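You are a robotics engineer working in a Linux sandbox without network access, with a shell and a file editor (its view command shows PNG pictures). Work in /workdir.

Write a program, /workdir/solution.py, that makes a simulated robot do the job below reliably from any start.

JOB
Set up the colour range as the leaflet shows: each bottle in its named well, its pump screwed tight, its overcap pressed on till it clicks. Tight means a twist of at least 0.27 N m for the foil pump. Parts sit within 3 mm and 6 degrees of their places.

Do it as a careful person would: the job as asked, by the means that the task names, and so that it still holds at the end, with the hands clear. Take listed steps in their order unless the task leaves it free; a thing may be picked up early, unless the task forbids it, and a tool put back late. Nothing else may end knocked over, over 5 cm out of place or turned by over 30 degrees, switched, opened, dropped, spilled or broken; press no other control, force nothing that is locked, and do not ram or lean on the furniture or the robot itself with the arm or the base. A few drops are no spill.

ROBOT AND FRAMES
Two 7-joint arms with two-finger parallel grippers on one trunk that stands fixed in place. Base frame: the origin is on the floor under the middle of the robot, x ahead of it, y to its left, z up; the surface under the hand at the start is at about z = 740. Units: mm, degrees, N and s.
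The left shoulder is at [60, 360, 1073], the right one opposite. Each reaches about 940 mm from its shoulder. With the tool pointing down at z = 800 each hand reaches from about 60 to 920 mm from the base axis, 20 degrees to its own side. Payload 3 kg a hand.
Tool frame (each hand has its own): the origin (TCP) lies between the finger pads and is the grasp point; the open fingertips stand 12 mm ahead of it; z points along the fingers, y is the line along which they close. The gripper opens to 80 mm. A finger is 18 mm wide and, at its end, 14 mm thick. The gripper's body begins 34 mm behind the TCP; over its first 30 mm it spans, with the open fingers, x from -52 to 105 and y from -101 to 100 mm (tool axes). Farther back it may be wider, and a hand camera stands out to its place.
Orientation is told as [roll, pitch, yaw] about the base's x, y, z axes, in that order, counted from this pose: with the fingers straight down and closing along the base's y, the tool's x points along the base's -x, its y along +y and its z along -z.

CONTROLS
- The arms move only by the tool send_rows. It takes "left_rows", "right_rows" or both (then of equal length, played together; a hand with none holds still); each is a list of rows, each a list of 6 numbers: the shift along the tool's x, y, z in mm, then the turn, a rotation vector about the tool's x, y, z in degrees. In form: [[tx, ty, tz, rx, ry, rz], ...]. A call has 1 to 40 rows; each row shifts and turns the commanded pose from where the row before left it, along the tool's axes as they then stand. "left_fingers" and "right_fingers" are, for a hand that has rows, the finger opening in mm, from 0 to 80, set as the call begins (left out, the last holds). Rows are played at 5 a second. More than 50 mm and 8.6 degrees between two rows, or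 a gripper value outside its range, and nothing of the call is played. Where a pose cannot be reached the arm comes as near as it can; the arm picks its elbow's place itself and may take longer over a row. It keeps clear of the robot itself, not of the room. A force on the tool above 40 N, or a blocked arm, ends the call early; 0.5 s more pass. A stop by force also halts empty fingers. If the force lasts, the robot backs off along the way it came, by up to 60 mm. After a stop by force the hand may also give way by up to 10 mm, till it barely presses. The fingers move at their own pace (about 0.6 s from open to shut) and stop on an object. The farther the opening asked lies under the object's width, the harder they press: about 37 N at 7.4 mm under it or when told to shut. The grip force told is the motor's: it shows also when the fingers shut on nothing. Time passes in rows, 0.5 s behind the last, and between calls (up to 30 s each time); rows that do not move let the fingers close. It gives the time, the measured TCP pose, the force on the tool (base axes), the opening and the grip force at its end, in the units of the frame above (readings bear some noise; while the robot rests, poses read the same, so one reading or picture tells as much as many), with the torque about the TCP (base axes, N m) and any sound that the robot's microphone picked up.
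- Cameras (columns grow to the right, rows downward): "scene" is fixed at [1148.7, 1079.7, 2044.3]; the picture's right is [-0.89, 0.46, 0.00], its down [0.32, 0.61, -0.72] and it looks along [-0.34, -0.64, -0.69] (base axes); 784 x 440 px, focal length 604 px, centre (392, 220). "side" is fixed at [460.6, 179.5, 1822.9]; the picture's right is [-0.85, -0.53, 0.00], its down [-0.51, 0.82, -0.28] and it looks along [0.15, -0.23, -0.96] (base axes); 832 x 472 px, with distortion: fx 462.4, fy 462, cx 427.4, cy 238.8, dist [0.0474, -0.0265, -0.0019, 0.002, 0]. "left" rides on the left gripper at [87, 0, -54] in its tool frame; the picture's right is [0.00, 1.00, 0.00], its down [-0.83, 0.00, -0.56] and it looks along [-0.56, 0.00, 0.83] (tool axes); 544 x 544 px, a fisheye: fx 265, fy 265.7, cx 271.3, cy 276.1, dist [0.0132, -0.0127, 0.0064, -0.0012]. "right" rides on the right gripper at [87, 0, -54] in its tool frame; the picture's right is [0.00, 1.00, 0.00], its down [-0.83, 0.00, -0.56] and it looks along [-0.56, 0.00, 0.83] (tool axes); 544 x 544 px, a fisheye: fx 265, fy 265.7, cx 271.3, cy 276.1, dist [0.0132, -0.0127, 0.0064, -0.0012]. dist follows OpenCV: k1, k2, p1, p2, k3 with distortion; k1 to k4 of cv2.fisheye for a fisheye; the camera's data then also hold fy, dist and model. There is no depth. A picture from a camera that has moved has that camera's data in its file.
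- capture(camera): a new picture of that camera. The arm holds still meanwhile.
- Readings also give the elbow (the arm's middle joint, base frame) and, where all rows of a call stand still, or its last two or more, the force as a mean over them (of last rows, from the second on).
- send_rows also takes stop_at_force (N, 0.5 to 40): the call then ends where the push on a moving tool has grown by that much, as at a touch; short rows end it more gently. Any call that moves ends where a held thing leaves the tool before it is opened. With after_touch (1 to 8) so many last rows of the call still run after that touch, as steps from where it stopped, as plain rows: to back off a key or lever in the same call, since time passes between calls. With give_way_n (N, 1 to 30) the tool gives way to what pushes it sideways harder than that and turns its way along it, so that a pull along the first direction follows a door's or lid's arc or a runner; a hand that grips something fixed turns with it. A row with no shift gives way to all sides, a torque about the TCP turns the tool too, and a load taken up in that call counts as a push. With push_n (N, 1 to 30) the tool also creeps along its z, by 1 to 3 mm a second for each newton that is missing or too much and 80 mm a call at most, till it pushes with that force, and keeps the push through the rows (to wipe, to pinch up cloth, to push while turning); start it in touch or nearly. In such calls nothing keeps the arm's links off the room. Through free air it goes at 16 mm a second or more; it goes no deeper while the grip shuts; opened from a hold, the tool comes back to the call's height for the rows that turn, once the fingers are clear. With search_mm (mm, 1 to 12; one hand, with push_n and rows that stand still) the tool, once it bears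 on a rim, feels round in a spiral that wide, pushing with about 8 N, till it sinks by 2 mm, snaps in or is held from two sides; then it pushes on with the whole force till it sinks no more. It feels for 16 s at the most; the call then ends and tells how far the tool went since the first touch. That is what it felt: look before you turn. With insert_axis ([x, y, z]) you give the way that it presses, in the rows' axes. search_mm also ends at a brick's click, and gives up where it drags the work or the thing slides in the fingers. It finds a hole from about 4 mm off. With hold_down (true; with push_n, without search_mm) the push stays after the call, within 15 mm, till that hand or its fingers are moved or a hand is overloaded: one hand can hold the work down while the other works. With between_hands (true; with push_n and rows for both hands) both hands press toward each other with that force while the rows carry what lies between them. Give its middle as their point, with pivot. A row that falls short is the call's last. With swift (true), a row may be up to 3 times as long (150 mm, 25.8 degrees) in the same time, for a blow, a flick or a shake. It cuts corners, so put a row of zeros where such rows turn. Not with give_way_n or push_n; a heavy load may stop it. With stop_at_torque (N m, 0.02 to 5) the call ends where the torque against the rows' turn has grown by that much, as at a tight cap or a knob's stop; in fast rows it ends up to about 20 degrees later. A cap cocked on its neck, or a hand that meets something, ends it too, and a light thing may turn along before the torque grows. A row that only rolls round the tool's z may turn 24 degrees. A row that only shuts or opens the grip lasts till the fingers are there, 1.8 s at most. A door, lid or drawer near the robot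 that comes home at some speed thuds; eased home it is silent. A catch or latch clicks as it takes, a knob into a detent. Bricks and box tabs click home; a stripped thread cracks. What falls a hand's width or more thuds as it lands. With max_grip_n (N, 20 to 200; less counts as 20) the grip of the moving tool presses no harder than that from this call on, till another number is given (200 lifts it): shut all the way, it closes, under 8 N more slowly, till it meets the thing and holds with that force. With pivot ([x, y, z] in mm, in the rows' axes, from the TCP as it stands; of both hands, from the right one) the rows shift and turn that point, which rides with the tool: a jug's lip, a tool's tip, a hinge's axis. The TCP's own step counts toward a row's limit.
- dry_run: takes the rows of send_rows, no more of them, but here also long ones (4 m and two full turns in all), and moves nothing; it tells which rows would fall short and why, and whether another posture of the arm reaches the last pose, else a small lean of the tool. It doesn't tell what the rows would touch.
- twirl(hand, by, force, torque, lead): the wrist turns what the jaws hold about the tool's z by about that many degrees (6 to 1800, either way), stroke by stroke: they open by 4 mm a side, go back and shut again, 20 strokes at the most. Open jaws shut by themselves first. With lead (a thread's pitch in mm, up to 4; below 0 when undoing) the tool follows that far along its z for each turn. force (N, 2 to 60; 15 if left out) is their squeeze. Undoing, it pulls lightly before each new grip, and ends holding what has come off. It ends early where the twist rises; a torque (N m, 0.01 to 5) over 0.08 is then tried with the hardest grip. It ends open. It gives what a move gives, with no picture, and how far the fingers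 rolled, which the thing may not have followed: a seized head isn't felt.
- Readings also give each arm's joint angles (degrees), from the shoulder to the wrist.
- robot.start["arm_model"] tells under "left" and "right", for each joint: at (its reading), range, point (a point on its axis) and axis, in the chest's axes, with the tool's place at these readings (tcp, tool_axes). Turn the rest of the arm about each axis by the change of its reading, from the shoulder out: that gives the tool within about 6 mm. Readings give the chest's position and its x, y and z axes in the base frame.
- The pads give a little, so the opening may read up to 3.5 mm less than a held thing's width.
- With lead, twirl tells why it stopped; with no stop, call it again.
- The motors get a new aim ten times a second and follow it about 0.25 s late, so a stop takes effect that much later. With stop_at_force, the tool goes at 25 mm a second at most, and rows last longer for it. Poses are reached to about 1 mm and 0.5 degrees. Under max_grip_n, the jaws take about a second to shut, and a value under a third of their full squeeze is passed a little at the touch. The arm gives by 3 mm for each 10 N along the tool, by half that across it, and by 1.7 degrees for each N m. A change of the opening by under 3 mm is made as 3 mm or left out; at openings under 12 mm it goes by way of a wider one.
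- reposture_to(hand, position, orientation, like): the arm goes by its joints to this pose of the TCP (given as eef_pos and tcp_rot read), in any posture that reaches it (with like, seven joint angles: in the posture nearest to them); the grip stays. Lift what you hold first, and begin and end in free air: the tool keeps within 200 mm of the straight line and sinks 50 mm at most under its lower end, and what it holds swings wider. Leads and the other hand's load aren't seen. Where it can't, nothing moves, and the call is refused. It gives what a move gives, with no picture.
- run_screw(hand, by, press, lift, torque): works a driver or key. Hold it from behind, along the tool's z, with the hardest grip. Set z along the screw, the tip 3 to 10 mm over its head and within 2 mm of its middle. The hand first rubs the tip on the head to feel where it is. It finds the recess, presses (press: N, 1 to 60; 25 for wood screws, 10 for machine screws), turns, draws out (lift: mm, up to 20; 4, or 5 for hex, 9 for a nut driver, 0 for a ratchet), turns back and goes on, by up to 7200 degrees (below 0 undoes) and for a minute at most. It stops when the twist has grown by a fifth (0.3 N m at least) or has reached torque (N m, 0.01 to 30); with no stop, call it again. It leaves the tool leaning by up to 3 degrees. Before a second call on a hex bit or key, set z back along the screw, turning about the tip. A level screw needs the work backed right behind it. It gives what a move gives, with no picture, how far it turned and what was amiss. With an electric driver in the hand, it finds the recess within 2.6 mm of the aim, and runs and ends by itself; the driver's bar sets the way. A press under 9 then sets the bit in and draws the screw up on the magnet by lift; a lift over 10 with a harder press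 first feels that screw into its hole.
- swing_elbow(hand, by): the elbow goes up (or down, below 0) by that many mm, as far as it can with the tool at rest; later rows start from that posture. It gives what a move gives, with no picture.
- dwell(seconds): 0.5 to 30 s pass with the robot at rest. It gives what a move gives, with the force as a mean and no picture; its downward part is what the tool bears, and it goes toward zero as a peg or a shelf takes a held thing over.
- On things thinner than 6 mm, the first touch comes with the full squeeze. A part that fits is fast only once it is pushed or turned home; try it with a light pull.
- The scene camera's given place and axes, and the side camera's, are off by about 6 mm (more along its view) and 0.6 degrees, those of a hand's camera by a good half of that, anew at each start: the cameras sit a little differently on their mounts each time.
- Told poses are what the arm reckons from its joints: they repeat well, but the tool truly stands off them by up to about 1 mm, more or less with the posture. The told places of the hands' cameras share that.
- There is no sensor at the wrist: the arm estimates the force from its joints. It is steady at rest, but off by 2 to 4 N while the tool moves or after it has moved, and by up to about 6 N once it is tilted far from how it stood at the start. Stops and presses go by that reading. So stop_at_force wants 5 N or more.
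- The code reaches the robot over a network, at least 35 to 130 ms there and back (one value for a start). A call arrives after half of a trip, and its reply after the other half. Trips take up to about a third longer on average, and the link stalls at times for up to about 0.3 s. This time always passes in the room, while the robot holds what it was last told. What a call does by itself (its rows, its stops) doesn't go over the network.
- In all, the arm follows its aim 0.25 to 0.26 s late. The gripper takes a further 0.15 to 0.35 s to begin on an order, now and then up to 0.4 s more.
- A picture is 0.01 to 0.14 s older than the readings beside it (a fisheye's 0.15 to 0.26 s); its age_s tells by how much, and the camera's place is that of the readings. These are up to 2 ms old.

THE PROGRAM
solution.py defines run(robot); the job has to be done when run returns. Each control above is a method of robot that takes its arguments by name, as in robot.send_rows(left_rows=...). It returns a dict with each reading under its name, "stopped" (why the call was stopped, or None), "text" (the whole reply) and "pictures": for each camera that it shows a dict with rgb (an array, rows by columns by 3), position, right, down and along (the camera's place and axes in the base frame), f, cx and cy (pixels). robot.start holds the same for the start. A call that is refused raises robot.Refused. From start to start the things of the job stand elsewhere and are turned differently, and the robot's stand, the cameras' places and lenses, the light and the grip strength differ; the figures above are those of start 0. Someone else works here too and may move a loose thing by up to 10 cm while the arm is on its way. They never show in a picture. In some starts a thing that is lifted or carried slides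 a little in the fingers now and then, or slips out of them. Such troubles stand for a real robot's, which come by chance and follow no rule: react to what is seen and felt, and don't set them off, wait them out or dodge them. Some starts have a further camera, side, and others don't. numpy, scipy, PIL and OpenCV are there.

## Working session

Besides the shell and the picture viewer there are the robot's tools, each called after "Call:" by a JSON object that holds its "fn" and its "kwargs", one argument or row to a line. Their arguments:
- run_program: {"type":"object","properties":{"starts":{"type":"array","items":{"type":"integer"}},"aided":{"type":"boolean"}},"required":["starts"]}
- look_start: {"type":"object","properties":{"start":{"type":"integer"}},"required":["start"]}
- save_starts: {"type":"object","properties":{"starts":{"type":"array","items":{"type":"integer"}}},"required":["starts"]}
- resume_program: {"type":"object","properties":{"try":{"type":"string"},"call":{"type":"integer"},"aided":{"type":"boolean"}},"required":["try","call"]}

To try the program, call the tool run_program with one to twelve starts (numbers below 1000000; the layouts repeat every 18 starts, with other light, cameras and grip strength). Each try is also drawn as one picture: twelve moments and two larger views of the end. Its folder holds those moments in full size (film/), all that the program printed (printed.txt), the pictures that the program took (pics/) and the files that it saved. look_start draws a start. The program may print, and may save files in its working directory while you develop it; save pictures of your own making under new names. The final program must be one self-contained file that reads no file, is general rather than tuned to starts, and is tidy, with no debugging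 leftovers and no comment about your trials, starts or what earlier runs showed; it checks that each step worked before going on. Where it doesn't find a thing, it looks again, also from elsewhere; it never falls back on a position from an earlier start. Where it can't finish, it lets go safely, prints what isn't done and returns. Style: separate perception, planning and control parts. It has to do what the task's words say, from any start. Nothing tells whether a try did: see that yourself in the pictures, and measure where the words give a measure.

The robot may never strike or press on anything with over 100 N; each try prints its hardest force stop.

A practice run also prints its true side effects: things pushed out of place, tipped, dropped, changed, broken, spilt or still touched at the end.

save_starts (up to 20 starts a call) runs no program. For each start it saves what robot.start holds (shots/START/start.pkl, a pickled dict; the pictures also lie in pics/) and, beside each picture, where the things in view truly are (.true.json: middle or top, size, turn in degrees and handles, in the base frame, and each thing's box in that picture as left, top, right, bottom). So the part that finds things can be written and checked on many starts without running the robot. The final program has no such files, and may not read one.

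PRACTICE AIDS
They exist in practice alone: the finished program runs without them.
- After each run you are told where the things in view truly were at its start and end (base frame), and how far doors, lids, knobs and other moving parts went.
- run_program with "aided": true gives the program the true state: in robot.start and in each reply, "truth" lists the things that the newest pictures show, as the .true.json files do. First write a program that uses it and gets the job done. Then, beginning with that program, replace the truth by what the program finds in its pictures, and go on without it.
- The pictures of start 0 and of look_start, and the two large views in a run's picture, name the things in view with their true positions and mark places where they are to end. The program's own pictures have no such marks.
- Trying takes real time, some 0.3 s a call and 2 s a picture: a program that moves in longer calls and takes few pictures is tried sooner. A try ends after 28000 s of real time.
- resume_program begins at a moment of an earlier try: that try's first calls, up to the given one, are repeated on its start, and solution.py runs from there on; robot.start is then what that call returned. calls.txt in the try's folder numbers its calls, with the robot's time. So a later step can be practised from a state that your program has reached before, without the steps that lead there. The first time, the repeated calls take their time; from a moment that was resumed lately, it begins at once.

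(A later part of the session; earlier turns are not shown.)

Call:
{"fn": "run_program", "kwargs": {
  "starts": [7,0,4],
  "aided": true
}}

```text
start 7: the program ran to its end; ended at 1872 s after 1297 calls; force stops 10, the hardest at 64 N; side effects: none; picture: runs/028_start7/film.png
truly, at the start (base frame, mm): display bottle middle [478.0, 131.0, 812.0], turned -11.0 degrees; display bottle middle [699.0, 346.0, 812.0], turned -84.0 degrees; display bottle middle [504.0, 276.0, 812.0], turned 12.0 degrees; display bottle middle [481.0, 68.0, 812.0], turned -154.0 degrees; display bottle middle [547.0, 397.0, 812.0], turned 66.0 degrees; foil pump middle [487.0, -226.0, 829.0], turned -90.0 degrees; pump overcap middle [425.0, 87.0, 761.0], turned 25.0 degrees; foil pump middle [487.0, -276.0, 829.0], turned -90.0 degrees; pump overcap middle [691.0, 135.0, 761.0], turned -172.0 degrees; foil pump middle [487.0, -326.0, 829.0], turned -90.0 degrees; pump overcap middle [645.0, 197.0, 761.0], turned -85.0 degrees; foil pump middle [487.0, -376.0, 829.0], turned -90.0 degrees; pump overcap middle [447.0, 9.0, 761.0], turned -64.0 degrees; foil pump middle [487.0, -426.0, 829.0], turned -90.0 degrees; pump overcap middle [474.0, -117.0, 761.0], turned 27.0 degrees; second foil pump head middle [487.0, -276.0, 901.0], slid to -0.0 (shut 0.0, open 5.0)
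truly, at the end (base frame, mm): display bottle middle [606.0, 98.0, 820.0], turned -146.0 degrees; display bottle middle [606.0, 35.0, 820.0], turned 119.0 degrees; display bottle middle [606.0, -29.0, 820.0], turned -133.0 degrees; display bottle middle [606.0, -93.0, 820.0], turned 148.0 degrees; display bottle middle [606.0, -158.0, 820.0], turned -55.0 degrees; foil pump middle [606.0, 98.0, 831.0], turned 20.0 degrees; pump overcap middle [606.0, -93.0, 901.0], turned -115.0 degrees; foil pump middle [606.0, 35.0, 831.0], turned -80.0 degrees; pump overcap middle [606.0, -158.0, 901.0], turned -154.0 degrees; foil pump middle [606.0, -29.0, 831.0], turned -54.0 degrees; pump overcap middle [606.0, 98.0, 901.0], turned 104.0 degrees; foil pump middle [606.0, -158.0, 831.0], turned 39.0 degrees; pump overcap middle [606.0, -29.0, 901.0], turned -60.0 degrees; foil pump middle [606.0, -93.0, 831.0], turned 3.0 degrees; pump overcap middle [474.0, -117.0, 761.0], turned 27.0 degrees; pump hanger middle [487.0, -326.0, 808.0], turned -90.0 degrees
truly, parts that move: second foil pump head slides from 0 (shut) to 5 (open) mm: -0 at the start, -0 to -0 on the way, -0 at the end; first foil pump head slides from 0 (shut) to 5 (open) mm: -0 at the start, -0 to -0 on the way, -0 at the end; third foil pump head slides from 0 (shut) to 5 (open) mm: -0 at the start, -0 to -0 on the way, -0 at the end; fifth foil pump head slides from 0 (shut) to 5 (open) mm: -0 at the start, -0 to -0 on the way, -0 at the end; fourth foil pump head slides from 0 (shut) to 5 (open) mm: -0 at the start, -0 to -0 on the way, -0 at the end
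no route for the right arm; trying anew
no route for the right arm; trying anew
the pump is not where it was; trying anew
the right arm did not get through: stopped in row 13 (right hand): the arm was blocked (forearm on something outside); the commanded pose is now the measured one; trying anew
no pump can be brought to the white well; trying anew
no pump can be brought to the white well; trying anew
no pump can be brought to the white well; trying anew
Not done: the white well has no tight pump.

start 0: the program ran to its end; ended at 1950 s after 1365 calls; force stops 3, the hardest at 55 N; side effects: range hanger tipped; picture: runs/028_start0/film.png
truly, at the start (base frame, mm): display bottle middle [633.0, -92.0, 812.0], turned -48.0 degrees; display bottle middle [827.0, 231.0, 812.0], turned 168.0 degrees; display bottle middle [614.0, 64.0, 812.0], turned 41.0 degrees; display bottle middle [628.0, 195.0, 812.0], turned -173.0 degrees; display bottle middle [726.0, 289.0, 812.0], turned -144.0 degrees; foil pump middle [637.0, -226.0, 829.0], turned -90.0 degrees; pump overcap middle [547.0, 181.0, 761.0], turned 178.0 degrees; foil pump middle [637.0, -276.0, 829.0], turned -90.0 degrees; pump overcap middle [671.0, 78.0, 761.0], turned -53.0 degrees; foil pump middle [637.0, -326.0, 829.0], turned -90.0 degrees; pump overcap middle [742.0, 345.0, 761.0], turned -96.0 degrees; foil pump middle [637.0, -376.0, 829.0], turned -90.0 degrees; pump overcap middle [616.0, -27.0, 761.0], turned -142.0 degrees; foil pump middle [637.0, -426.0, 829.0], turned -90.0 degrees; pump overcap middle [788.0, 163.0, 761.0], turned -150.0 degrees; second foil pump head middle [637.0, -276.0, 901.0], slid to -0.0 (shut 0.0, open 5.0)
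truly, at the end (base frame, mm): display bottle middle [757.0, 98.0, 820.0], turned -129.0 degrees; display bottle middle [768.0, 30.0, 822.0], turned 12.0 degrees; display bottle middle [835.0, -159.0, 777.0], turned -109.0 degrees; display bottle middle [756.0, -95.0, 820.0], turned 155.0 degrees; display bottle middle [772.0, -189.0, 815.0], turned -130.0 degrees; foil pump middle [757.0, 98.0, 831.0], turned 1.0 degrees; pump overcap middle [547.0, 181.0, 761.0], turned -180.0 degrees; foil pump middle [771.0, 30.0, 832.0], turned 13.0 degrees; pump overcap middle [580.0, 282.0, 762.0], turned 45.0 degrees; foil pump middle [826.0, -155.0, 779.0], turned 34.0 degrees; pump overcap middle [742.0, 345.0, 761.0], turned -96.0 degrees; foil pump middle [755.0, -376.0, 768.0], turned -90.0 degrees; pump overcap middle [616.0, -27.0, 761.0], turned -142.0 degrees; foil pump middle [755.0, -426.0, 768.0], turned -90.0 degrees; pump overcap middle [788.0, 163.0, 761.0], turned -150.0 degrees; first foil pump head middle [757.0, 97.0, 903.0], slid to -0.0 (shut 0.0, open 5.0)
truly, parts that move: second foil pump head slides from 0 (shut) to 5 (open) mm: -0 at the start, -0 to -0 on the way, -0 at the end; first foil pump head slides from 0 (shut) to 5 (open) mm: -0 at the start, -0 to -0 on the way, -0 at the end; third foil pump head slides from 0 (shut) to 5 (open) mm: -0 at the start, -0 to 0.1 on the way, -0 at the end; fifth foil pump head slides from 0 (shut) to 5 (open) mm: -0 at the start, -0 to -0 on the way, -0 at the end
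the pump is not where it was; trying anew
the pump is not where it was; trying anew
the pump is not where it was; trying anew
no pump is found for the blue well; trying anew
no pump is found for the amber well; trying anew
no pump is found for the clear well; trying anew
no pump is found for the blue well; trying anew
no pump is found for the amber well; trying anew
no pump is found for the clear well; trying anew
no pump is found for the blue well; trying anew
no pump is found for the amber well; trying anew
no pump is found for the clear well; trying anew
no pump is found for the blue well; trying anew
no pump is found for the amber well; trying anew
no pump is found for the clear well; trying anew
the overcap does not find its way in at the black well; trying anew
crashed pose, hand.width, hand.load)
                ~~~~~~~~~~~~^^
  File "solution.py", line 2124, in _saved
    if DEV['n'] >= DEV.get('budget', 230): raise KeyError('picture budget spent')
                                           ^^^^^^^^^^^^^^^^^^^^^^^^^^^^^^^^^^^^^^
KeyError: 'picture budget spent'

start 4: the program ran to its end; ended at 2058 s after 1428 calls; force stops 4, the hardest at 63 N; side effects: range dome is still touched; picture: runs/028_start4/film.png
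truly, at the start (base frame, mm): display bottle middle [525.0, 3.0, 812.0], turned 80.0 degrees; display bottle middle [564.0, 473.0, 758.0], turned 0.0 degrees; display bottle middle [492.0, 92.0, 812.0], turned -17.0 degrees; display bottle middle [566.0, 118.0, 812.0], turned -147.0 degrees; display bottle middle [457.0, 194.0, 812.0], turned 55.0 degrees; foil pump middle [537.0, -226.0, 829.0], turned -90.0 degrees; pump overcap middle [473.0, 283.0, 761.0], turned 167.0 degrees; foil pump middle [537.0, -276.0, 829.0], turned -90.0 degrees; pump overcap middle [654.0, 361.0, 761.0], turned -86.0 degrees; foil pump middle [537.0, -326.0, 829.0], turned -90.0 degrees; pump overcap middle [562.0, 54.0, 761.0], turned 102.0 degrees; foil pump middle [537.0, -376.0, 829.0], turned -90.0 degrees; pump overcap middle [606.0, 189.0, 761.0], turned 160.0 degrees; foil pump middle [537.0, -426.0, 829.0], turned -90.0 degrees; pump overcap middle [565.0, 369.0, 761.0], turned 8.0 degrees; first foil pump head middle [537.0, -226.0, 901.0], slid to -0.0 (shut 0.0, open 5.0)
truly, at the end (base frame, mm): display bottle middle [654.0, 100.0, 820.0], turned 64.0 degrees; display bottle middle [637.0, 35.0, 823.0], turned 11.0 degrees; display bottle middle [812.0, -100.0, 759.0], turned 6.0 degrees; display bottle middle [653.0, -103.0, 823.0], turned -4.0 degrees; display bottle middle [653.0, -157.0, 820.0], turned -78.0 degrees; foil pump middle [654.0, 100.0, 831.0], turned -23.0 degrees; pump overcap middle [656.0, -156.0, 971.0], turned 68.0 degrees; foil pump middle [632.0, 35.0, 837.0], turned -24.0 degrees; pump overcap middle [654.0, 361.0, 761.0], turned -86.0 degrees; foil pump middle [813.0, -113.0, 759.0], turned 6.0 degrees; pump overcap middle [562.0, 54.0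, 761.0], turned 102.0 degrees; foil pump middle [653.0, -157.0, 831.0], turned -8.0 degrees; pump overcap middle [606.0, 189.0, 761.0], turned 160.0 degrees; foil pump middle [653.0, -106.0, 833.0], turned -21.0 degrees; pump overcap middle [565.0, 369.0, 761.0], turned 8.0 degrees; fourth foil pump head middle [653.0, -157.0, 903.0], slid to -0.0 (shut 0.0, open 5.0)
truly, parts that move: first foil pump head slides from 0 (shut) to 5 (open) mm: -0 at the start, -0 to -0 on the way, -0 at the end; third foil pump head slides from 0 (shut) to 5 (open) mm: -0 at the start, -0 to 0.5 on the way, -0 at the end; fifth foil pump head slides from 0 (shut) to 5 (open) mm: -0 at the start, -0 to -0 on the way, -0 at the end; second foil pump head slides from 0 (shut) to 5 (open) mm: -0 at the start, -0 to -0 on the way, -0 at the end; fourth foil pump head slides from 0 (shut) to 5 (open) mm: -0 at the start, -0 to -0 on the way, -0 at the end
no route for the right arm; trying anew
no route for the right arm; trying anew
no route for the right arm; trying anew
the pump at the blue well does not come tight; trying anew
the right arm did not get through: None; trying anew
the pump is not where it was; trying anew
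the pump is not where it was; trying anew
the pump is not where it was; trying anew
no pump can be brought to the white well; trying anew
no pump can be brought to the blue well; trying anew
the overcap is not where it was; trying anew
the pump is not where it was; trying anew
no pump can be brought to the amber well; trying anew
no pump can be brought to the amber well; trying anew
no pump can be brought to the amber well; trying anew
no pump can be brought to the amber well; trying anew
crashed pose, hand.width, hand.load)
                ~~~~~~~~~~~~^^
  File "solution.py", line 2124, in _saved
    if DEV['n'] >= DEV.get('budget', 230): raise KeyError('picture budget spent')
                                           ^^^^^^^^^^^^^^^^^^^^^^^^^^^^^^^^^^^^^^
KeyError: 'picture budget spent'
```

```bash
cd /workdir/runs/028_start7 && grep -nE "^>|!!|held|stack|vote|falls" log.txt | cut -c1-190 | head -170
```

```text
1:> survey
51:> stand_bottle black
52:>> pick T(black bottle@[477.3, 130.6, 812.5]ax[0.0, 0.0, 1.0] -> [603.9, 98.3, 820.5] right phi 0 cost 0.2)
65:>> insert black
69:   held bottle gain 0.09 moved [-3.0, 0.0, 2.6] swung 1.0 before true-err [-0.8, 0.2, 0.8] tilt 0 yaw -25.0 after true-err [0.7, 2.8, -1.7] ti
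75:>> let_stand black
79:   stack black 1 moved [0.0, 0.2] q 0.35 true-err [-1.1, 0.4, 0.5] tilt 0 yaw -25.0
80:> stand_bottle white
81:>> pick T(white bottle@[698.2, 346.7, 812.5]ax[0.0, 0.0, 1.0] -> [604.1, 34.3, 820.5] left phi 0 cost 0.2)
95:>> insert white
99:   held bottle gain -0.00 moved [0.4, 0.0, -0.4] swung 0.0 before true-err [-0.0, -0.7, -0.2] tilt 0 yaw -114.0 after true-err [-0.3, -1.0, 0.2] t
105:>> let_stand white
109:   stack white 1 moved [-0.1, 0.3] q 0.30 true-err [-1.0, -0.5, 0.5] tilt 0 yaw -115.0
110:> stand_bottle blue
111:>> pick T(blue bottle@[503.3, 276.0, 812.5]ax[0.0, 0.0, 1.0] -> [604.4, -29.7, 820.5] right phi -15 cost 0.6)
125:>> insert blue
129:   held bottle gain 0.08 moved [-3.5, 0.0, 2.1] swung 0.8 before true-err [-0.9, 0.6, -0.5] tilt 0 yaw 12.0 after true-err [-1.9, 4.3, -1.7] t
134:>> let_stand blue
138:   stack blue 1 moved [-0.7, 0.7] q 0.22 true-err [-1.3, 1.0, 0.5] tilt 0 yaw 12.0
139:> stand_bottle amber
140:>> pick T(amber bottle@[480.8, 67.6, 812.5]ax[0.0, 0.0, 1.0] -> [604.7, -93.7, 820.5] right phi 0 cost 0.1)
153:>> insert amber
157:   held bottle gain 0.04 moved [-1.2, 0.0, 0.0] swung 0.0 before true-err [-0.3, 0.8, 0.1] tilt 0 yaw -154.0 after true-err [0.0, 1.9, 0.1] til
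162:>> let_stand amber
166:   stack amber 1 moved [0.7, 0.6] q 0.21 true-err [-0.6, 0.8, 0.5] tilt 0 yaw -153.0
167:> stand_bottle clear
168:>> pick T(clear bottle@[546.5, 397.0, 812.5]ax[0.0, 0.0, 1.0] -> [605.0, -157.7, 820.5] left phi 0 cost 0.6)
182:>> insert clear
186:   held bottle gain 0.07 moved [-5.0, 0.0, -4.6] swung 5.5 before true-err [-1.3, 1.6, 0.0] tilt 0 yaw 36.0 after true-err [2.3, -2.0, 4.6] ti
192:>> let_stand clear
196:   stack clear 1 moved [-0.2, -0.5] q 0.08 true-err [-0.3, 0.8, 0.5] tilt 0 yaw 36.0
197:> fit_pump black
198:>> pick T(pump@[487.3, -225.2, 887.0]ax[0.0, 0.0, 1.0] -> [603.9, 98.4, 893.5] left phi 0 cost 3.3)
211:>> insert black
215:   held pump gain 0.03 moved [-1.3, 0.0, 0.6] swung 0.3 before true-err [-0.2, 0.5, 0.0] tilt 0 yaw -45.0 after true-err [1.0, 0.5, -0.6] ti
218:   stack black 1 moved [0.2, -0.2] q 0.28 true-err [-1.0, 0.2, 0.5] tilt 0 yaw -25.0
221:>>> work_in black
222:>> let_stand black
226:   stack black 2 moved [0.1, -0.5] q 0.25 true-err [0.1, 0.7, 0.5] tilt 0 yaw -25.0
227:>> screw black
231:   stack black 2 moved [0.0, -0.6] q 0.25 true-err [0.1, 0.1, 0.5] tilt 0 yaw -25.0
279:   stack black 2 moved [0.4, -0.4] q 0.26 true-err [-0.8, -0.1, 0.5] tilt 0 yaw -146.0
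280:> fit_pump white
281:>> pick T(pump@[487.3, -275.6, 887.0]ax[0.0, 0.0, 1.0] -> [604.0, 34.5, 893.5] left phi 0 cost 3.6)
294:>> insert white
298:   held pump gain 0.02 moved [-1.8, 0.0, -0.7] swung 2.0 before true-err [-0.3, 0.7, 0.4] tilt 0 yaw -74.0 after true-err [1.3, -0.2, 1.1] ti
301:   stack white 1 moved [0.9, 0.3] q 0.41 true-err [-0.1, 0.8, 0.5] tilt 0 yaw -115.0
305:>>> work_in white
310:>> let_stand white
314:   stack white 2 moved [-0.2, -0.1] q 0.24 true-err [-0.2, 0.7, 0.5] tilt 0 yaw -115.0
315:>> screw white
319:   stack white 2 moved [-0.1, -0.7] q 0.26 true-err [-0.4, -0.0, 0.5] tilt 0 yaw -115.0
372:   stack white 2 moved [0.5, 0.5] q 0.14 true-err [-0.4, 0.8, 0.5] tilt 0 yaw 119.0
373:> fit_pump blue
374:>> pick T(pump@[486.9, -325.2, 887.0]ax[0.0, 0.0, 1.0] -> [603.7, -29.0, 893.5] right phi 0 cost 4.4)
388:>> insert blue
392:   held pump gain 0.02 moved [-2.9, 0.0, 1.6] swung 0.4 before true-err [-0.6, 1.1, -0.7] tilt 0 yaw -120.0 after true-err [-1.3, 3.9, -2.3] t
395:   stack blue 1 moved [0.9, -0.7] q 0.19 true-err [-0.4, 0.3, 0.5] tilt 0 yaw 12.0
399:>>> work_in blue
403:>> let_stand blue
407:   stack blue 2 moved [0.2, -0.2] q 0.18 true-err [-1.3, 1.1, 0.5] tilt 0 yaw 12.0
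408:>> screw blue
412:   stack blue 2 moved [0.8, -0.4] q 0.18 true-err [-0.5, 0.7, 0.5] tilt 0 yaw 12.0
501:   stack blue 2 moved [0.3, 0.0] q 0.26 true-err [-0.2, 0.3, 0.5] tilt 0 yaw -133.0
502:> fit_pump amber
503:>> pick T(pump@[486.9, -425.6, 887.0]ax[0.0, 0.0, 1.0] -> [605.4, -93.2, 893.5] right phi 0 cost 4.2)
516:>> insert amber
520:   held pump gain 0.05 moved [-4.2, 0.0, 0.7] swung 1.6 before true-err [-0.3, 0.2, -0.6] tilt 0 yaw -135.0 after true-err [-0.3, 4.4, -1.3] t
523:   stack amber 1 moved [0.2, -0.3] q 0.28 true-err [-0.4, 0.5, 0.5] tilt 0 yaw -153.0
527:>>> work_in amber
531:>> let_stand amber
535:   stack amber 2 moved [-1.2, 0.3] q 0.24 true-err [-1.6, 0.8, 0.5] tilt 0 yaw -150.0
536:>> screw amber
540:!! no route for the right arm; trying anew
541:> fit_pump clear
542:>> pick T(pump@[486.8, -375.2, 887.0]ax[0.0, 0.0, 1.0] -> [604.7, -158.2, 893.5] right phi 0 cost 4.3)
554:>> insert clear
558:   held pump gain 0.03 moved [-2.3, 0.0, 0.7] swung 0.0 before true-err [-0.9, 0.2, -0.2] tilt 0 yaw -120.0 after true-err [-2.5, 1.8, -0.9] t
561:   stack clear 1 moved [1.0, 0.0] q 0.08 true-err [-0.2, 0.8, 0.5] tilt 0 yaw 35.0
565:>>> work_in clear
570:>> let_stand clear
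574:   stack clear 2 moved [-0.6, -0.5] q 0.23 true-err [-0.9, 0.3, 0.5] tilt 0 yaw 36.0
575:>> screw clear
579:!! no route for the right arm; trying anew
580:> fit_pump amber
581:>> screw amber
584:   stack amber 2 moved [0.9, 0.4] q 0.24 true-err [-0.7, 1.1, 0.5] tilt 0 yaw -150.0
655:   stack amber 2 moved [0.5, 0.0] q 0.23 true-err [0.2, -0.7, 0.5] tilt 0 yaw 148.0
656:> fit_pump clear
657:>> screw clear
661:   stack clear 2 moved [1.3, 0.7] q 0.19 true-err [-0.6, -0.0, 0.5] tilt 0 yaw 35.0
737:   stack clear 2 moved [0.5, -0.9] q 0.25 true-err [-0.5, -0.6, 0.5] tilt 0 yaw -55.0
738:> fit_cap black
739:>> orient overcap@[474.0, -117.1, 761.5]ax[0.89, 0.45, 0.0]
750:   vote -0.18 2 truth says -1
751:>> orient overcap@[643.9, 197.2, 761.5]ax[0.09, -1.0, 0.0]
760:   vote -0.18 2 truth says -1
761:>> orient overcap@[446.5, 8.6, 761.5]ax[-0.45, 0.89, 0.0]
771:   vote 0.30 2 truth says +1
772:>> orient overcap@[689.9, 135.7, 761.5]ax[0.99, 0.16, 0.0]
782:   vote 0.55 2 truth says +1
783:>> orient overcap@[424.4, 86.9, 761.5]ax[0.91, 0.41, 0.0]
793:   vote -0.37 2 truth says -1
794:>> pick T(overcap@[644.8, 197.2, 761.5]ax[-0.09, 1.0, -0.0] -> [604.2, 97.9, 902.0] left phi -45 cost 2.2)
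806:>> insert black
810:   held overcap gain 0.10 moved [0.3, 0.0, 0.6] swung 2.5 before true-err [0.1, 0.5, -0.3] tilt 0 yaw 105.0 after true-err [0.1, 0.4, -0.9] ti
813:   stack black 2 moved [1.4, 0.2] q 0.22 true-err [-0.4, 0.1, 0.5] tilt 0 yaw -146.0
817:>>> work_in black
818:>> let_stand black
822:   stack black 3 moved [0.3, 0.2] q 0.15 true-err [-0.0, 0.3, 0.5] tilt 0 yaw -146.0
823:>> press black
834:> fit_cap white
835:>> pick T(overcap@[424.9, 87.2, 761.5]ax[-0.91, -0.41, -0.0] -> [604.6, 34.8, 902.0] left phi -45 cost 4.3)
846:>> insert white
850:   held overcap gain 0.26 moved [1.7, 0.0, 4.3] swung 0.8 before true-err [-0.1, 0.5, 3.6] tilt 0 yaw 90.0 after true-err [-0.1, -1.4, -0.6] 
853:   stack white 2 moved [1.5, 0.9] q 0.09 true-err [0.2, 0.6, 0.5] tilt 0 yaw 119.0
854:!! the pump is not where it was; trying anew
856:> put_down overcap@[487.9, 309.8, 761.5]ax[0.71, -0.71, 0.0]
860:   held overcap gain 0.04 moved [1.2, 0.0, -1.2] swung 0.4 before true-err [-0.7, 1.0, -2.2] tilt 91 yaw -55.0 after true-err [-0.7, 1.0, -0.5] t
866:> fit_pump white
940:!! the right arm did not get through: stopped in row 13 (right hand): the arm was blocked (forearm on something outside); the commanded pose is now the measured one; trying anew
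941:> fit_pump white
1102:>> lay_aside pump@[721.4, -681.3, 753.5]ax[1.0, 0.02, 0.0] pump@[606.2, 35.6, 893.5]ax[0.0, 0.0, 1.0]
1103:!! no pump can be brought to the white well; trying anew
1104:> fit_pump white
1105:>> lay_aside pump@[721.4, -681.3, 753.5]ax[1.0, 0.02, 0.0] pump@[606.2, 35.6, 893.5]ax[0.0, 0.0, 1.0]
1106:!! no pump can be brought to the white well; trying anew
1107:> fit_pump white
1108:>> lay_aside pump@[721.4, -681.3, 753.5]ax[1.0, 0.02, 0.0] pump@[606.2, 35.6, 893.5]ax[0.0, 0.0, 1.0]
1109:!! no pump can be brought to the white well; trying anew
1110:> fit_cap blue
1111:>> pick T(overcap@[447.4, 8.9, 761.5]ax[-0.45, 0.89, 0.0] -> [604.8, -29.7, 902.0] right phi -45 cost 1.6)
1124:>> insert blue
1129:   held overcap gain 0.07 moved [-2.0, 0.0, 1.6] swung 2.5 before true-err [-0.9, -0.3, 0.1] tilt 0 yaw -60.0 after true-err [-2.1, 1.9, 0.4] ti
1133:   stack blue 2 moved [-0.4, 1.3] q 0.19 true-err [-1.6, 0.5, 0.5] tilt 0 yaw -133.0
1137:>>> work_in blue
1142:>> let_stand blue
1147:   stack blue 3 moved [0.0, 0.2] q 0.21 true-err [-1.6, 0.7, 0.5] tilt 0 yaw -133.0
1148:>> press blue
1159:> fit_cap amber
1160:>> pick T(overcap@[487.9, 309.8, 761.5]ax[0.71, -0.71, 0.0] -> [605.2, -93.7, 902.0] right phi -45 cost 4.8)
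1173:>> insert amber
1178:   held overcap gain 0.08 moved [-2.2, 0.0, 1.9] swung 2.2 before true-err [-0.4, -0.4, 0.2] tilt 1 yaw -105.0 after true-err [0.3, 2.4, 0.4] til
1182:   stack amber 2 moved [-0.2, 1.6] q 0.24 true-err [-0.9, 0.9, 0.5] tilt 0 yaw 148.0
1187:>>> work_in amber
1192:>> let_stand amber
1197:   stack amber 3 moved [1.2, 0.3] q 0.16 true-err [0.2, 1.1, 0.5] tilt 0 yaw 148.0
1198:>> press amber
1208:> fit_cap clear
1209:>> pick T(overcap@[690.9, 135.2, 761.5]ax[0.99, 0.16, 0.0] -> [605.5, -158.6, 902.0] left phi 68 cost 3.5)
1223:>> insert clear
1228:   held overcap gain 0.21 moved [-0.3, 0.0, 0.9] swung 2.8 before true-err [-0.4, -0.6, 0.7] tilt 3 yaw -150.0 after true-err [0.2, -0.2, 0.1] ti
1232:   stack clear 2 moved [0.2, 0.9] q 0.28 true-err [-0.3, 0.3, 0.5] tilt 0 yaw -55.0
1236:>>> work_in clear
1237:>> let_stand clear
1242:   stack clear 3 moved [0.5, 0.2] q 0.23 true-err [0.2, 0.5, 0.5] tilt 0 yaw -55.0
1243:>> press clear
1254:!! Not done: the white well has no tight pump.
```

View /workdir/runs/028_start7/film.png

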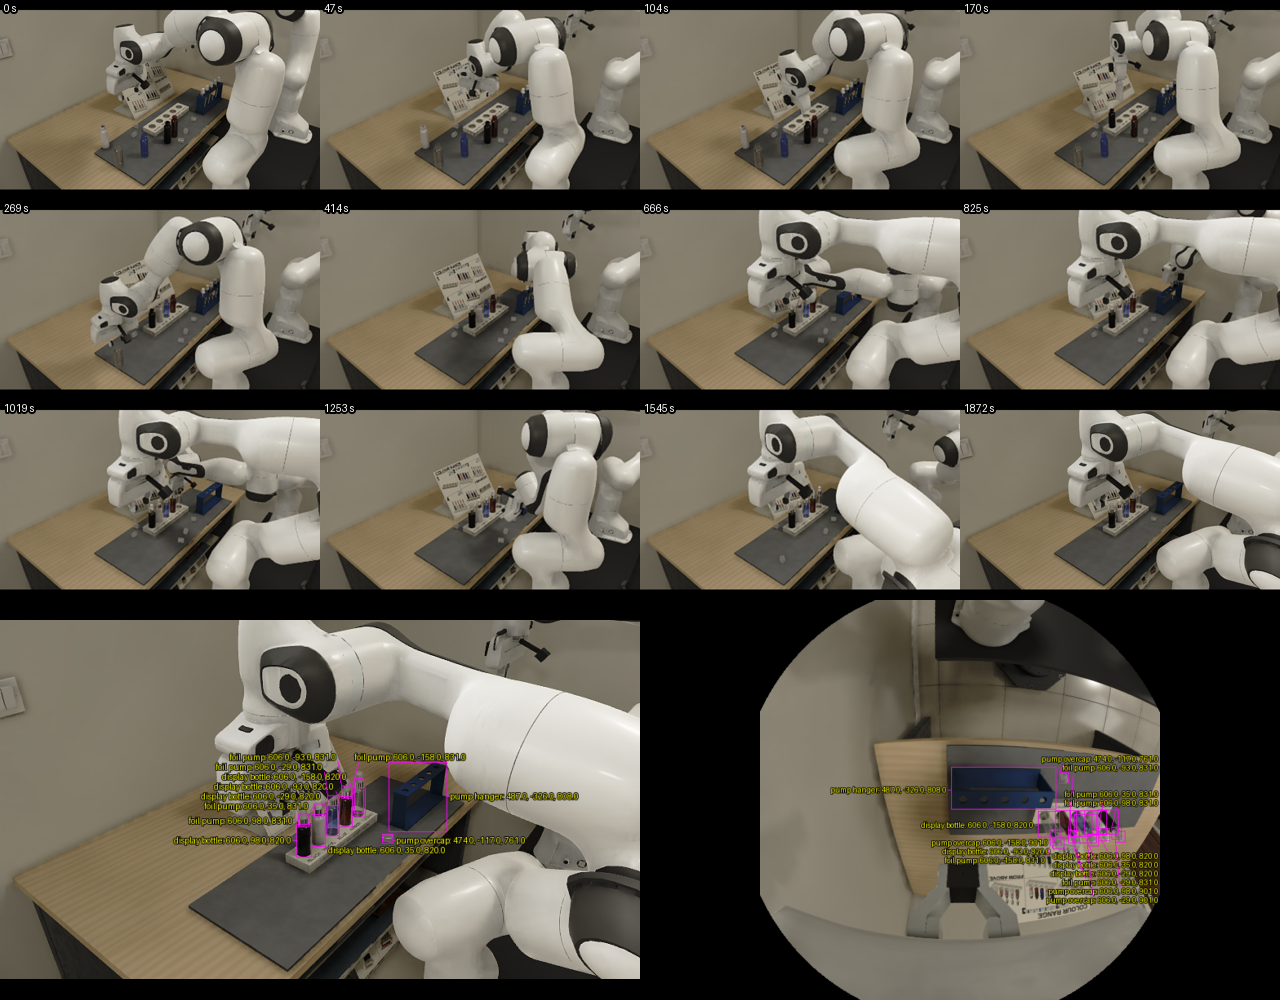

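```bash
cd /workdir/runs/028_start0 && grep -nE "^>|!!|held|stack|vote|falls" log.txt | cut -c1-170 | sed -n 1,120p
```

```text
1:> survey
51:> stand_bottle black
52:>> orient overcap@[670.9, 78.1, 761.5]ax[-0.62, 0.78, 0.0]
61:   vote -0.04 2 truth says +1
71:   vote -0.03 4 truth says +1
81:   vote -0.03 6 truth says +1
91:   vote -0.04 8 truth says +1
92:>> lay_aside overcap@[670.9, 77.3, 761.5]ax[0.61, -0.79, -0.0] overcap@[755.2, -29.5, 901.0]ax[0.0, 0.0, 1.0]
93:>> lay_aside blue bottle@[614.1, 64.4, 812.5]ax[0.0, 0.0, 1.0] bottle@[755.2, -29.5, 820.5]ax[0.0, 0.0, 1.0]
94:>>> pick T(blue bottle@[614.1, 64.4, 812.5]ax[0.0, 0.0, 1.0] -> [580.0, 130.3, 812.5] right phi 0 cost 0.3)
108:>>> put_down bottle@[580.0, 130.3, 812.5]ax[0.0, 0.0, 1.0]
112:   held bottle gain 0.00 moved [0.0, 0.0, 0.0] swung 0.0 before true-err [-0.1, 0.7, 0.0] tilt 0 yaw 41.0 after true-err [-0.1, 0.7, 0.0] ti
118:>> lay_aside overcap@[670.9, 77.3, 761.5]ax[0.61, -0.79, -0.0] overcap@[755.2, -29.5, 901.0]ax[0.0, 0.0, 1.0]
119:>> lay_aside blue bottle@[580.0, 130.3, 812.5]ax[0.0, 0.0, 1.0] bottle@[755.2, -29.5, 820.5]ax[0.0, 0.0, 1.0]
120:>>> pick T(blue bottle@[580.0, 130.3, 812.5]ax[0.0, 0.0, 1.0] -> [639.8, 280.4, 812.5] left phi 0 cost 0.4)
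134:>>> put_down bottle@[639.8, 280.4, 812.5]ax[0.0, 0.0, 1.0]
138:   held bottle gain 0.01 moved [0.8, 0.0, -1.2] swung 0.4 before true-err [0.8, 0.8, -0.3] tilt 0 yaw 41.0 after true-err [0.2, 0.2, 0.9] til
144:>> lay_aside overcap@[670.9, 77.3, 761.5]ax[0.61, -0.79, -0.0] overcap@[755.2, -29.5, 901.0]ax[0.0, 0.0, 1.0]
145:>>> pick T(overcap@[670.9, 77.3, 761.5]ax[0.61, -0.79, -0.0] -> [580.0, 100.3, 761.5] right phi 999 cost 14.6)
158:>>> put_down overcap@[580.0, 100.3, 761.5]ax[0.71, -0.71, 0.0]
162:   held overcap gain 0.06 moved [0.4, 0.0, -0.5] swung 0.0 before true-err [-0.7, 0.4, -0.3] tilt 90 yaw 44.0 after true-err [-1.0, 0.1, 0.2] ti
169:>> orient overcap@[787.7, 163.4, 761.5]ax[-0.87, -0.5, 0.0]
177:   vote 0.00 2 truth says -1
186:   vote -0.21 4 truth says -1
187:>> lay_aside overcap@[787.7, 162.7, 761.5]ax[0.87, 0.5, -0.0] overcap@[755.2, -29.5, 901.0]ax[0.0, 0.0, 1.0]
188:>> lay_aside white bottle@[827.3, 231.5, 812.5]ax[0.0, 0.0, 1.0] bottle@[755.1, 34.5, 820.5]ax[0.0, 0.0, 1.0]
189:>>> pick T(white bottle@[827.3, 231.5, 812.5]ax[0.0, 0.0, 1.0] -> [819.7, 340.6, 812.5] left phi 15 cost 0.6)
202:>>> put_down bottle@[819.7, 340.6, 812.5]ax[0.0, 0.0, 1.0]
206:   held bottle gain 0.09 moved [1.0, 0.0, 0.0] swung 0.0 before true-err [-0.1, -1.1, 0.1] tilt 0 yaw -177.0 after true-err [0.1, -0.2, 0.3] ti
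212:>> lay_aside overcap@[787.7, 162.7, 761.5]ax[0.87, 0.5, -0.0] overcap@[755.2, -29.5, 901.0]ax[0.0, 0.0, 1.0]
213:>> pick T(black bottle@[632.9, -91.8, 812.5]ax[0.0, 0.0, 1.0] -> [755.0, 98.5, 820.5] left phi 0 cost 0.1)
226:>> insert black
230:   held bottle gain 0.12 moved [-2.1, 0.0, 1.5] swung 1.2 before true-err [0.1, 0.2, -0.4] tilt 0 yaw -18.0 after true-err [1.1, 2.0, -1.9] ti
236:>> let_stand black
240:   stack black 1 moved [0.3, -0.8] q 0.31 true-err [0.4, -0.2, 0.5] tilt 0 yaw -18.0
241:> stand_bottle white
242:>> lay_aside overcap@[787.7, 162.7, 761.5]ax[0.87, 0.5, -0.0] overcap@[755.2, -29.5, 901.0]ax[0.0, 0.0, 1.0]
243:>> pick T(white bottle@[819.7, 340.6, 812.5]ax[0.0, 0.0, 1.0] -> [755.1, 34.5, 820.5] left phi -15 cost 0.4)
256:>> insert white
260:   held bottle gain 0.09 moved [0.4, 0.0, -1.0] swung 0.0 before true-err [0.9, -1.2, -0.2] tilt 0 yaw 152.0 after true-err [0.5, -0.7, 0.6] ti
265:>> let_stand white
269:   stack white 1 moved [0.5, -1.5] q 0.22 true-err [0.6, -1.0, 0.5] tilt 0 yaw 152.0
270:> stand_bottle blue
271:>> lay_aside overcap@[787.7, 162.7, 761.5]ax[0.87, 0.5, -0.0] overcap@[755.2, -29.5, 901.0]ax[0.0, 0.0, 1.0]
272:>> pick T(blue bottle@[639.8, 280.4, 812.5]ax[0.0, 0.0, 1.0] -> [755.2, -29.5, 820.5] left phi -15 cost 0.7)
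285:>> insert blue
289:   held bottle gain 0.03 moved [-1.3, 0.0, 0.7] swung 1.8 before true-err [1.0, -2.4, 0.5] tilt 0 yaw 56.0 after true-err [1.4, -3.7, 0.1] ti
295:>> let_stand blue
299:   stack blue 1 moved [-0.2, -1.7] q 0.21 true-err [1.0, -2.2, 0.5] tilt 0 yaw 57.0
300:> stand_bottle amber
301:>> pick T(amber bottle@[628.1, 195.7, 812.5]ax[0.0, 0.0, 1.0] -> [755.3, -93.5, 820.5] right phi -15 cost 0.4)
315:>> insert amber
319:   held bottle gain 0.04 moved [-1.3, 0.0, 0.8] swung 1.0 before true-err [-0.9, 0.2, 0.5] tilt 0 yaw 156.0 after true-err [0.1, 1.2, 0.0] til
325:>> let_stand amber
329:   stack amber 1 moved [-0.2, 0.5] q 0.27 true-err [0.1, 1.0, 0.5] tilt 0 yaw 156.0
330:> stand_bottle clear
331:>> pick T(clear bottle@[726.4, 289.4, 812.5]ax[0.0, 0.0, 1.0] -> [755.4, -157.5, 820.5] left phi -30 cost 1.3)
345:>> insert clear
349:   held bottle gain 0.08 moved [0.8, 0.0, -1.5] swung 0.8 before true-err [0.8, -1.3, -0.1] tilt 0 yaw -129.0 after true-err [-0.2, -0.2, 0.8] t
355:>> let_stand clear
359:   stack clear 1 moved [0.6, -1.4] q 0.10 true-err [1.0, -1.8, 0.5] tilt 0 yaw -129.0
360:> fit_pump black
361:>> pick T(pump@[637.5, -224.9, 887.0]ax[0.0, 0.0, 1.0] -> [755.4, 97.8, 893.5] left phi -15 cost 5.6)
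374:>> insert black
378:   held pump gain 0.05 moved [-2.1, 0.0, 0.3] swung 1.2 before true-err [2.3, -0.7, 0.8] tilt 0 yaw -45.0 after true-err [4.4, -0.7, 1.1] ti
381:   stack black 1 moved [-0.2, -0.2] q 0.27 true-err [0.2, -0.4, 0.5] tilt 0 yaw -18.0
385:>>> work_in black
390:>> let_stand black
394:   stack black 2 moved [0.5, -0.4] q 0.19 true-err [1.8, -1.7, 0.5] tilt 0 yaw -17.0
395:>> screw black
399:   stack black 2 moved [-1.0, 2.0] q 0.30 true-err [0.8, 0.2, 0.5] tilt 0 yaw -17.0
452:   stack black 2 moved [1.8, -0.5] q 0.19 true-err [0.8, -1.0, 0.5] tilt 0 yaw -129.0
453:> fit_pump white
454:>> pick T(pump@[637.3, -274.9, 887.0]ax[0.0, 0.0, 1.0] -> [755.6, 33.0, 893.5] right phi 15 cost 5.7)
468:>> insert white
472:   held pump gain 0.09 moved [-3.8, 0.0, 4.2] swung 2.6 before true-err [0.6, 0.8, 0.4] tilt 0 yaw -30.0 after true-err [-2.0, 0.8, -4.7] t
475:   stack white 1 moved [0.3, 2.3] q 0.19 true-err [-0.1, 0.3, 0.5] tilt 0 yaw 152.0
478:>>> work_in white
479:>> let_stand white
483:   stack white 2 moved [0.9, -0.2] q 0.22 true-err [0.8, 0.1, 0.5] tilt 0 yaw 152.0
484:>> screw white
489:   stack white 2 moved [-0.5, -0.5] q 0.22 true-err [0.3, -0.4, 0.5] tilt 0 yaw 152.0
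540:   stack white 2 moved [1.0, -0.1] q 0.12 true-err [1.1, -0.6, 0.5] tilt 0 yaw 11.0
541:> fit_pump blue
542:>> pick T(pump@[637.3, -325.2, 887.0]ax[0.0, 0.0, 1.0] -> [755.0, -31.2, 893.5] right phi 0 cost 3.9)
556:>> insert blue
560:   held pump gain 0.04 moved [-2.9, 0.0, 2.8] swung 1.8 before true-err [0.4, 0.1, -0.1] tilt 0 yaw -30.0 after true-err [-2.0, 1.5, -2.9] t
563:   stack blue 1 moved [0.6, 2.8] q 0.17 true-err [0.6, 0.6, 0.5] tilt 0 yaw 56.0
566:>>> work_in blue
567:>> let_stand blue
571:   stack blue 2 moved [0.0, -0.1] q 0.15 true-err [-0.4, 0.5, 0.5] tilt 0 yaw 56.0
572:>> screw blue
576:   stack blue 2 moved [-1.0, 1.0] q 0.23 true-err [-1.3, 1.5, 0.5] tilt 0 yaw 56.0
697:   stack blue 2 moved [-1.8, -0.3] q -0.02 true-err [-7.6, -1.8, -44.5] tilt 2 yaw 42.0
698:!! the pump is not where it was; trying anew
699:> fit_pump amber
822:>> pick T(pump@[637.2, -424.6, 887.0]ax[0.0, 0.0, 1.0] -> [755.1, -93.0, 893.5] right phi 0 cost 3.4)
826:!! the pump is not where it was; trying anew
827:> fit_pump clear
954:>> pick T(pump@[637.1, -374.9, 887.0]ax[0.0, 0.0, 1.0] -> [756.0, -158.8, 893.5] right phi 0 cost 3.3)
958:!! the pump is not where it was; trying anew
959:> fit_pump blue
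1032:!! no pump is found for the blue well; trying anew
1033:> fit_pump amber
1034:!! no pump is found for the amber well; trying anew
1035:> fit_pump clear
1036:!! no pump is found for the clear well; trying anew
1037:> fit_pump blue
1038:!! no pump is found for the blue well; trying anew
1039:> fit_pump amber
1040:!! no pump is found for the amber well; trying anew
1041:> fit_pump clear
1042:!! no pump is found for the clear well; trying anew
1043:> fit_pump blue
1044:!! no pump is found for the blue well; trying anew
1045:> fit_pump amber
1046:!! no pump is found for the amber well; trying anew
1047:> fit_pump clear
1048:!! no pump is found for the clear well; trying anew
1049:> fit_pump blue
```

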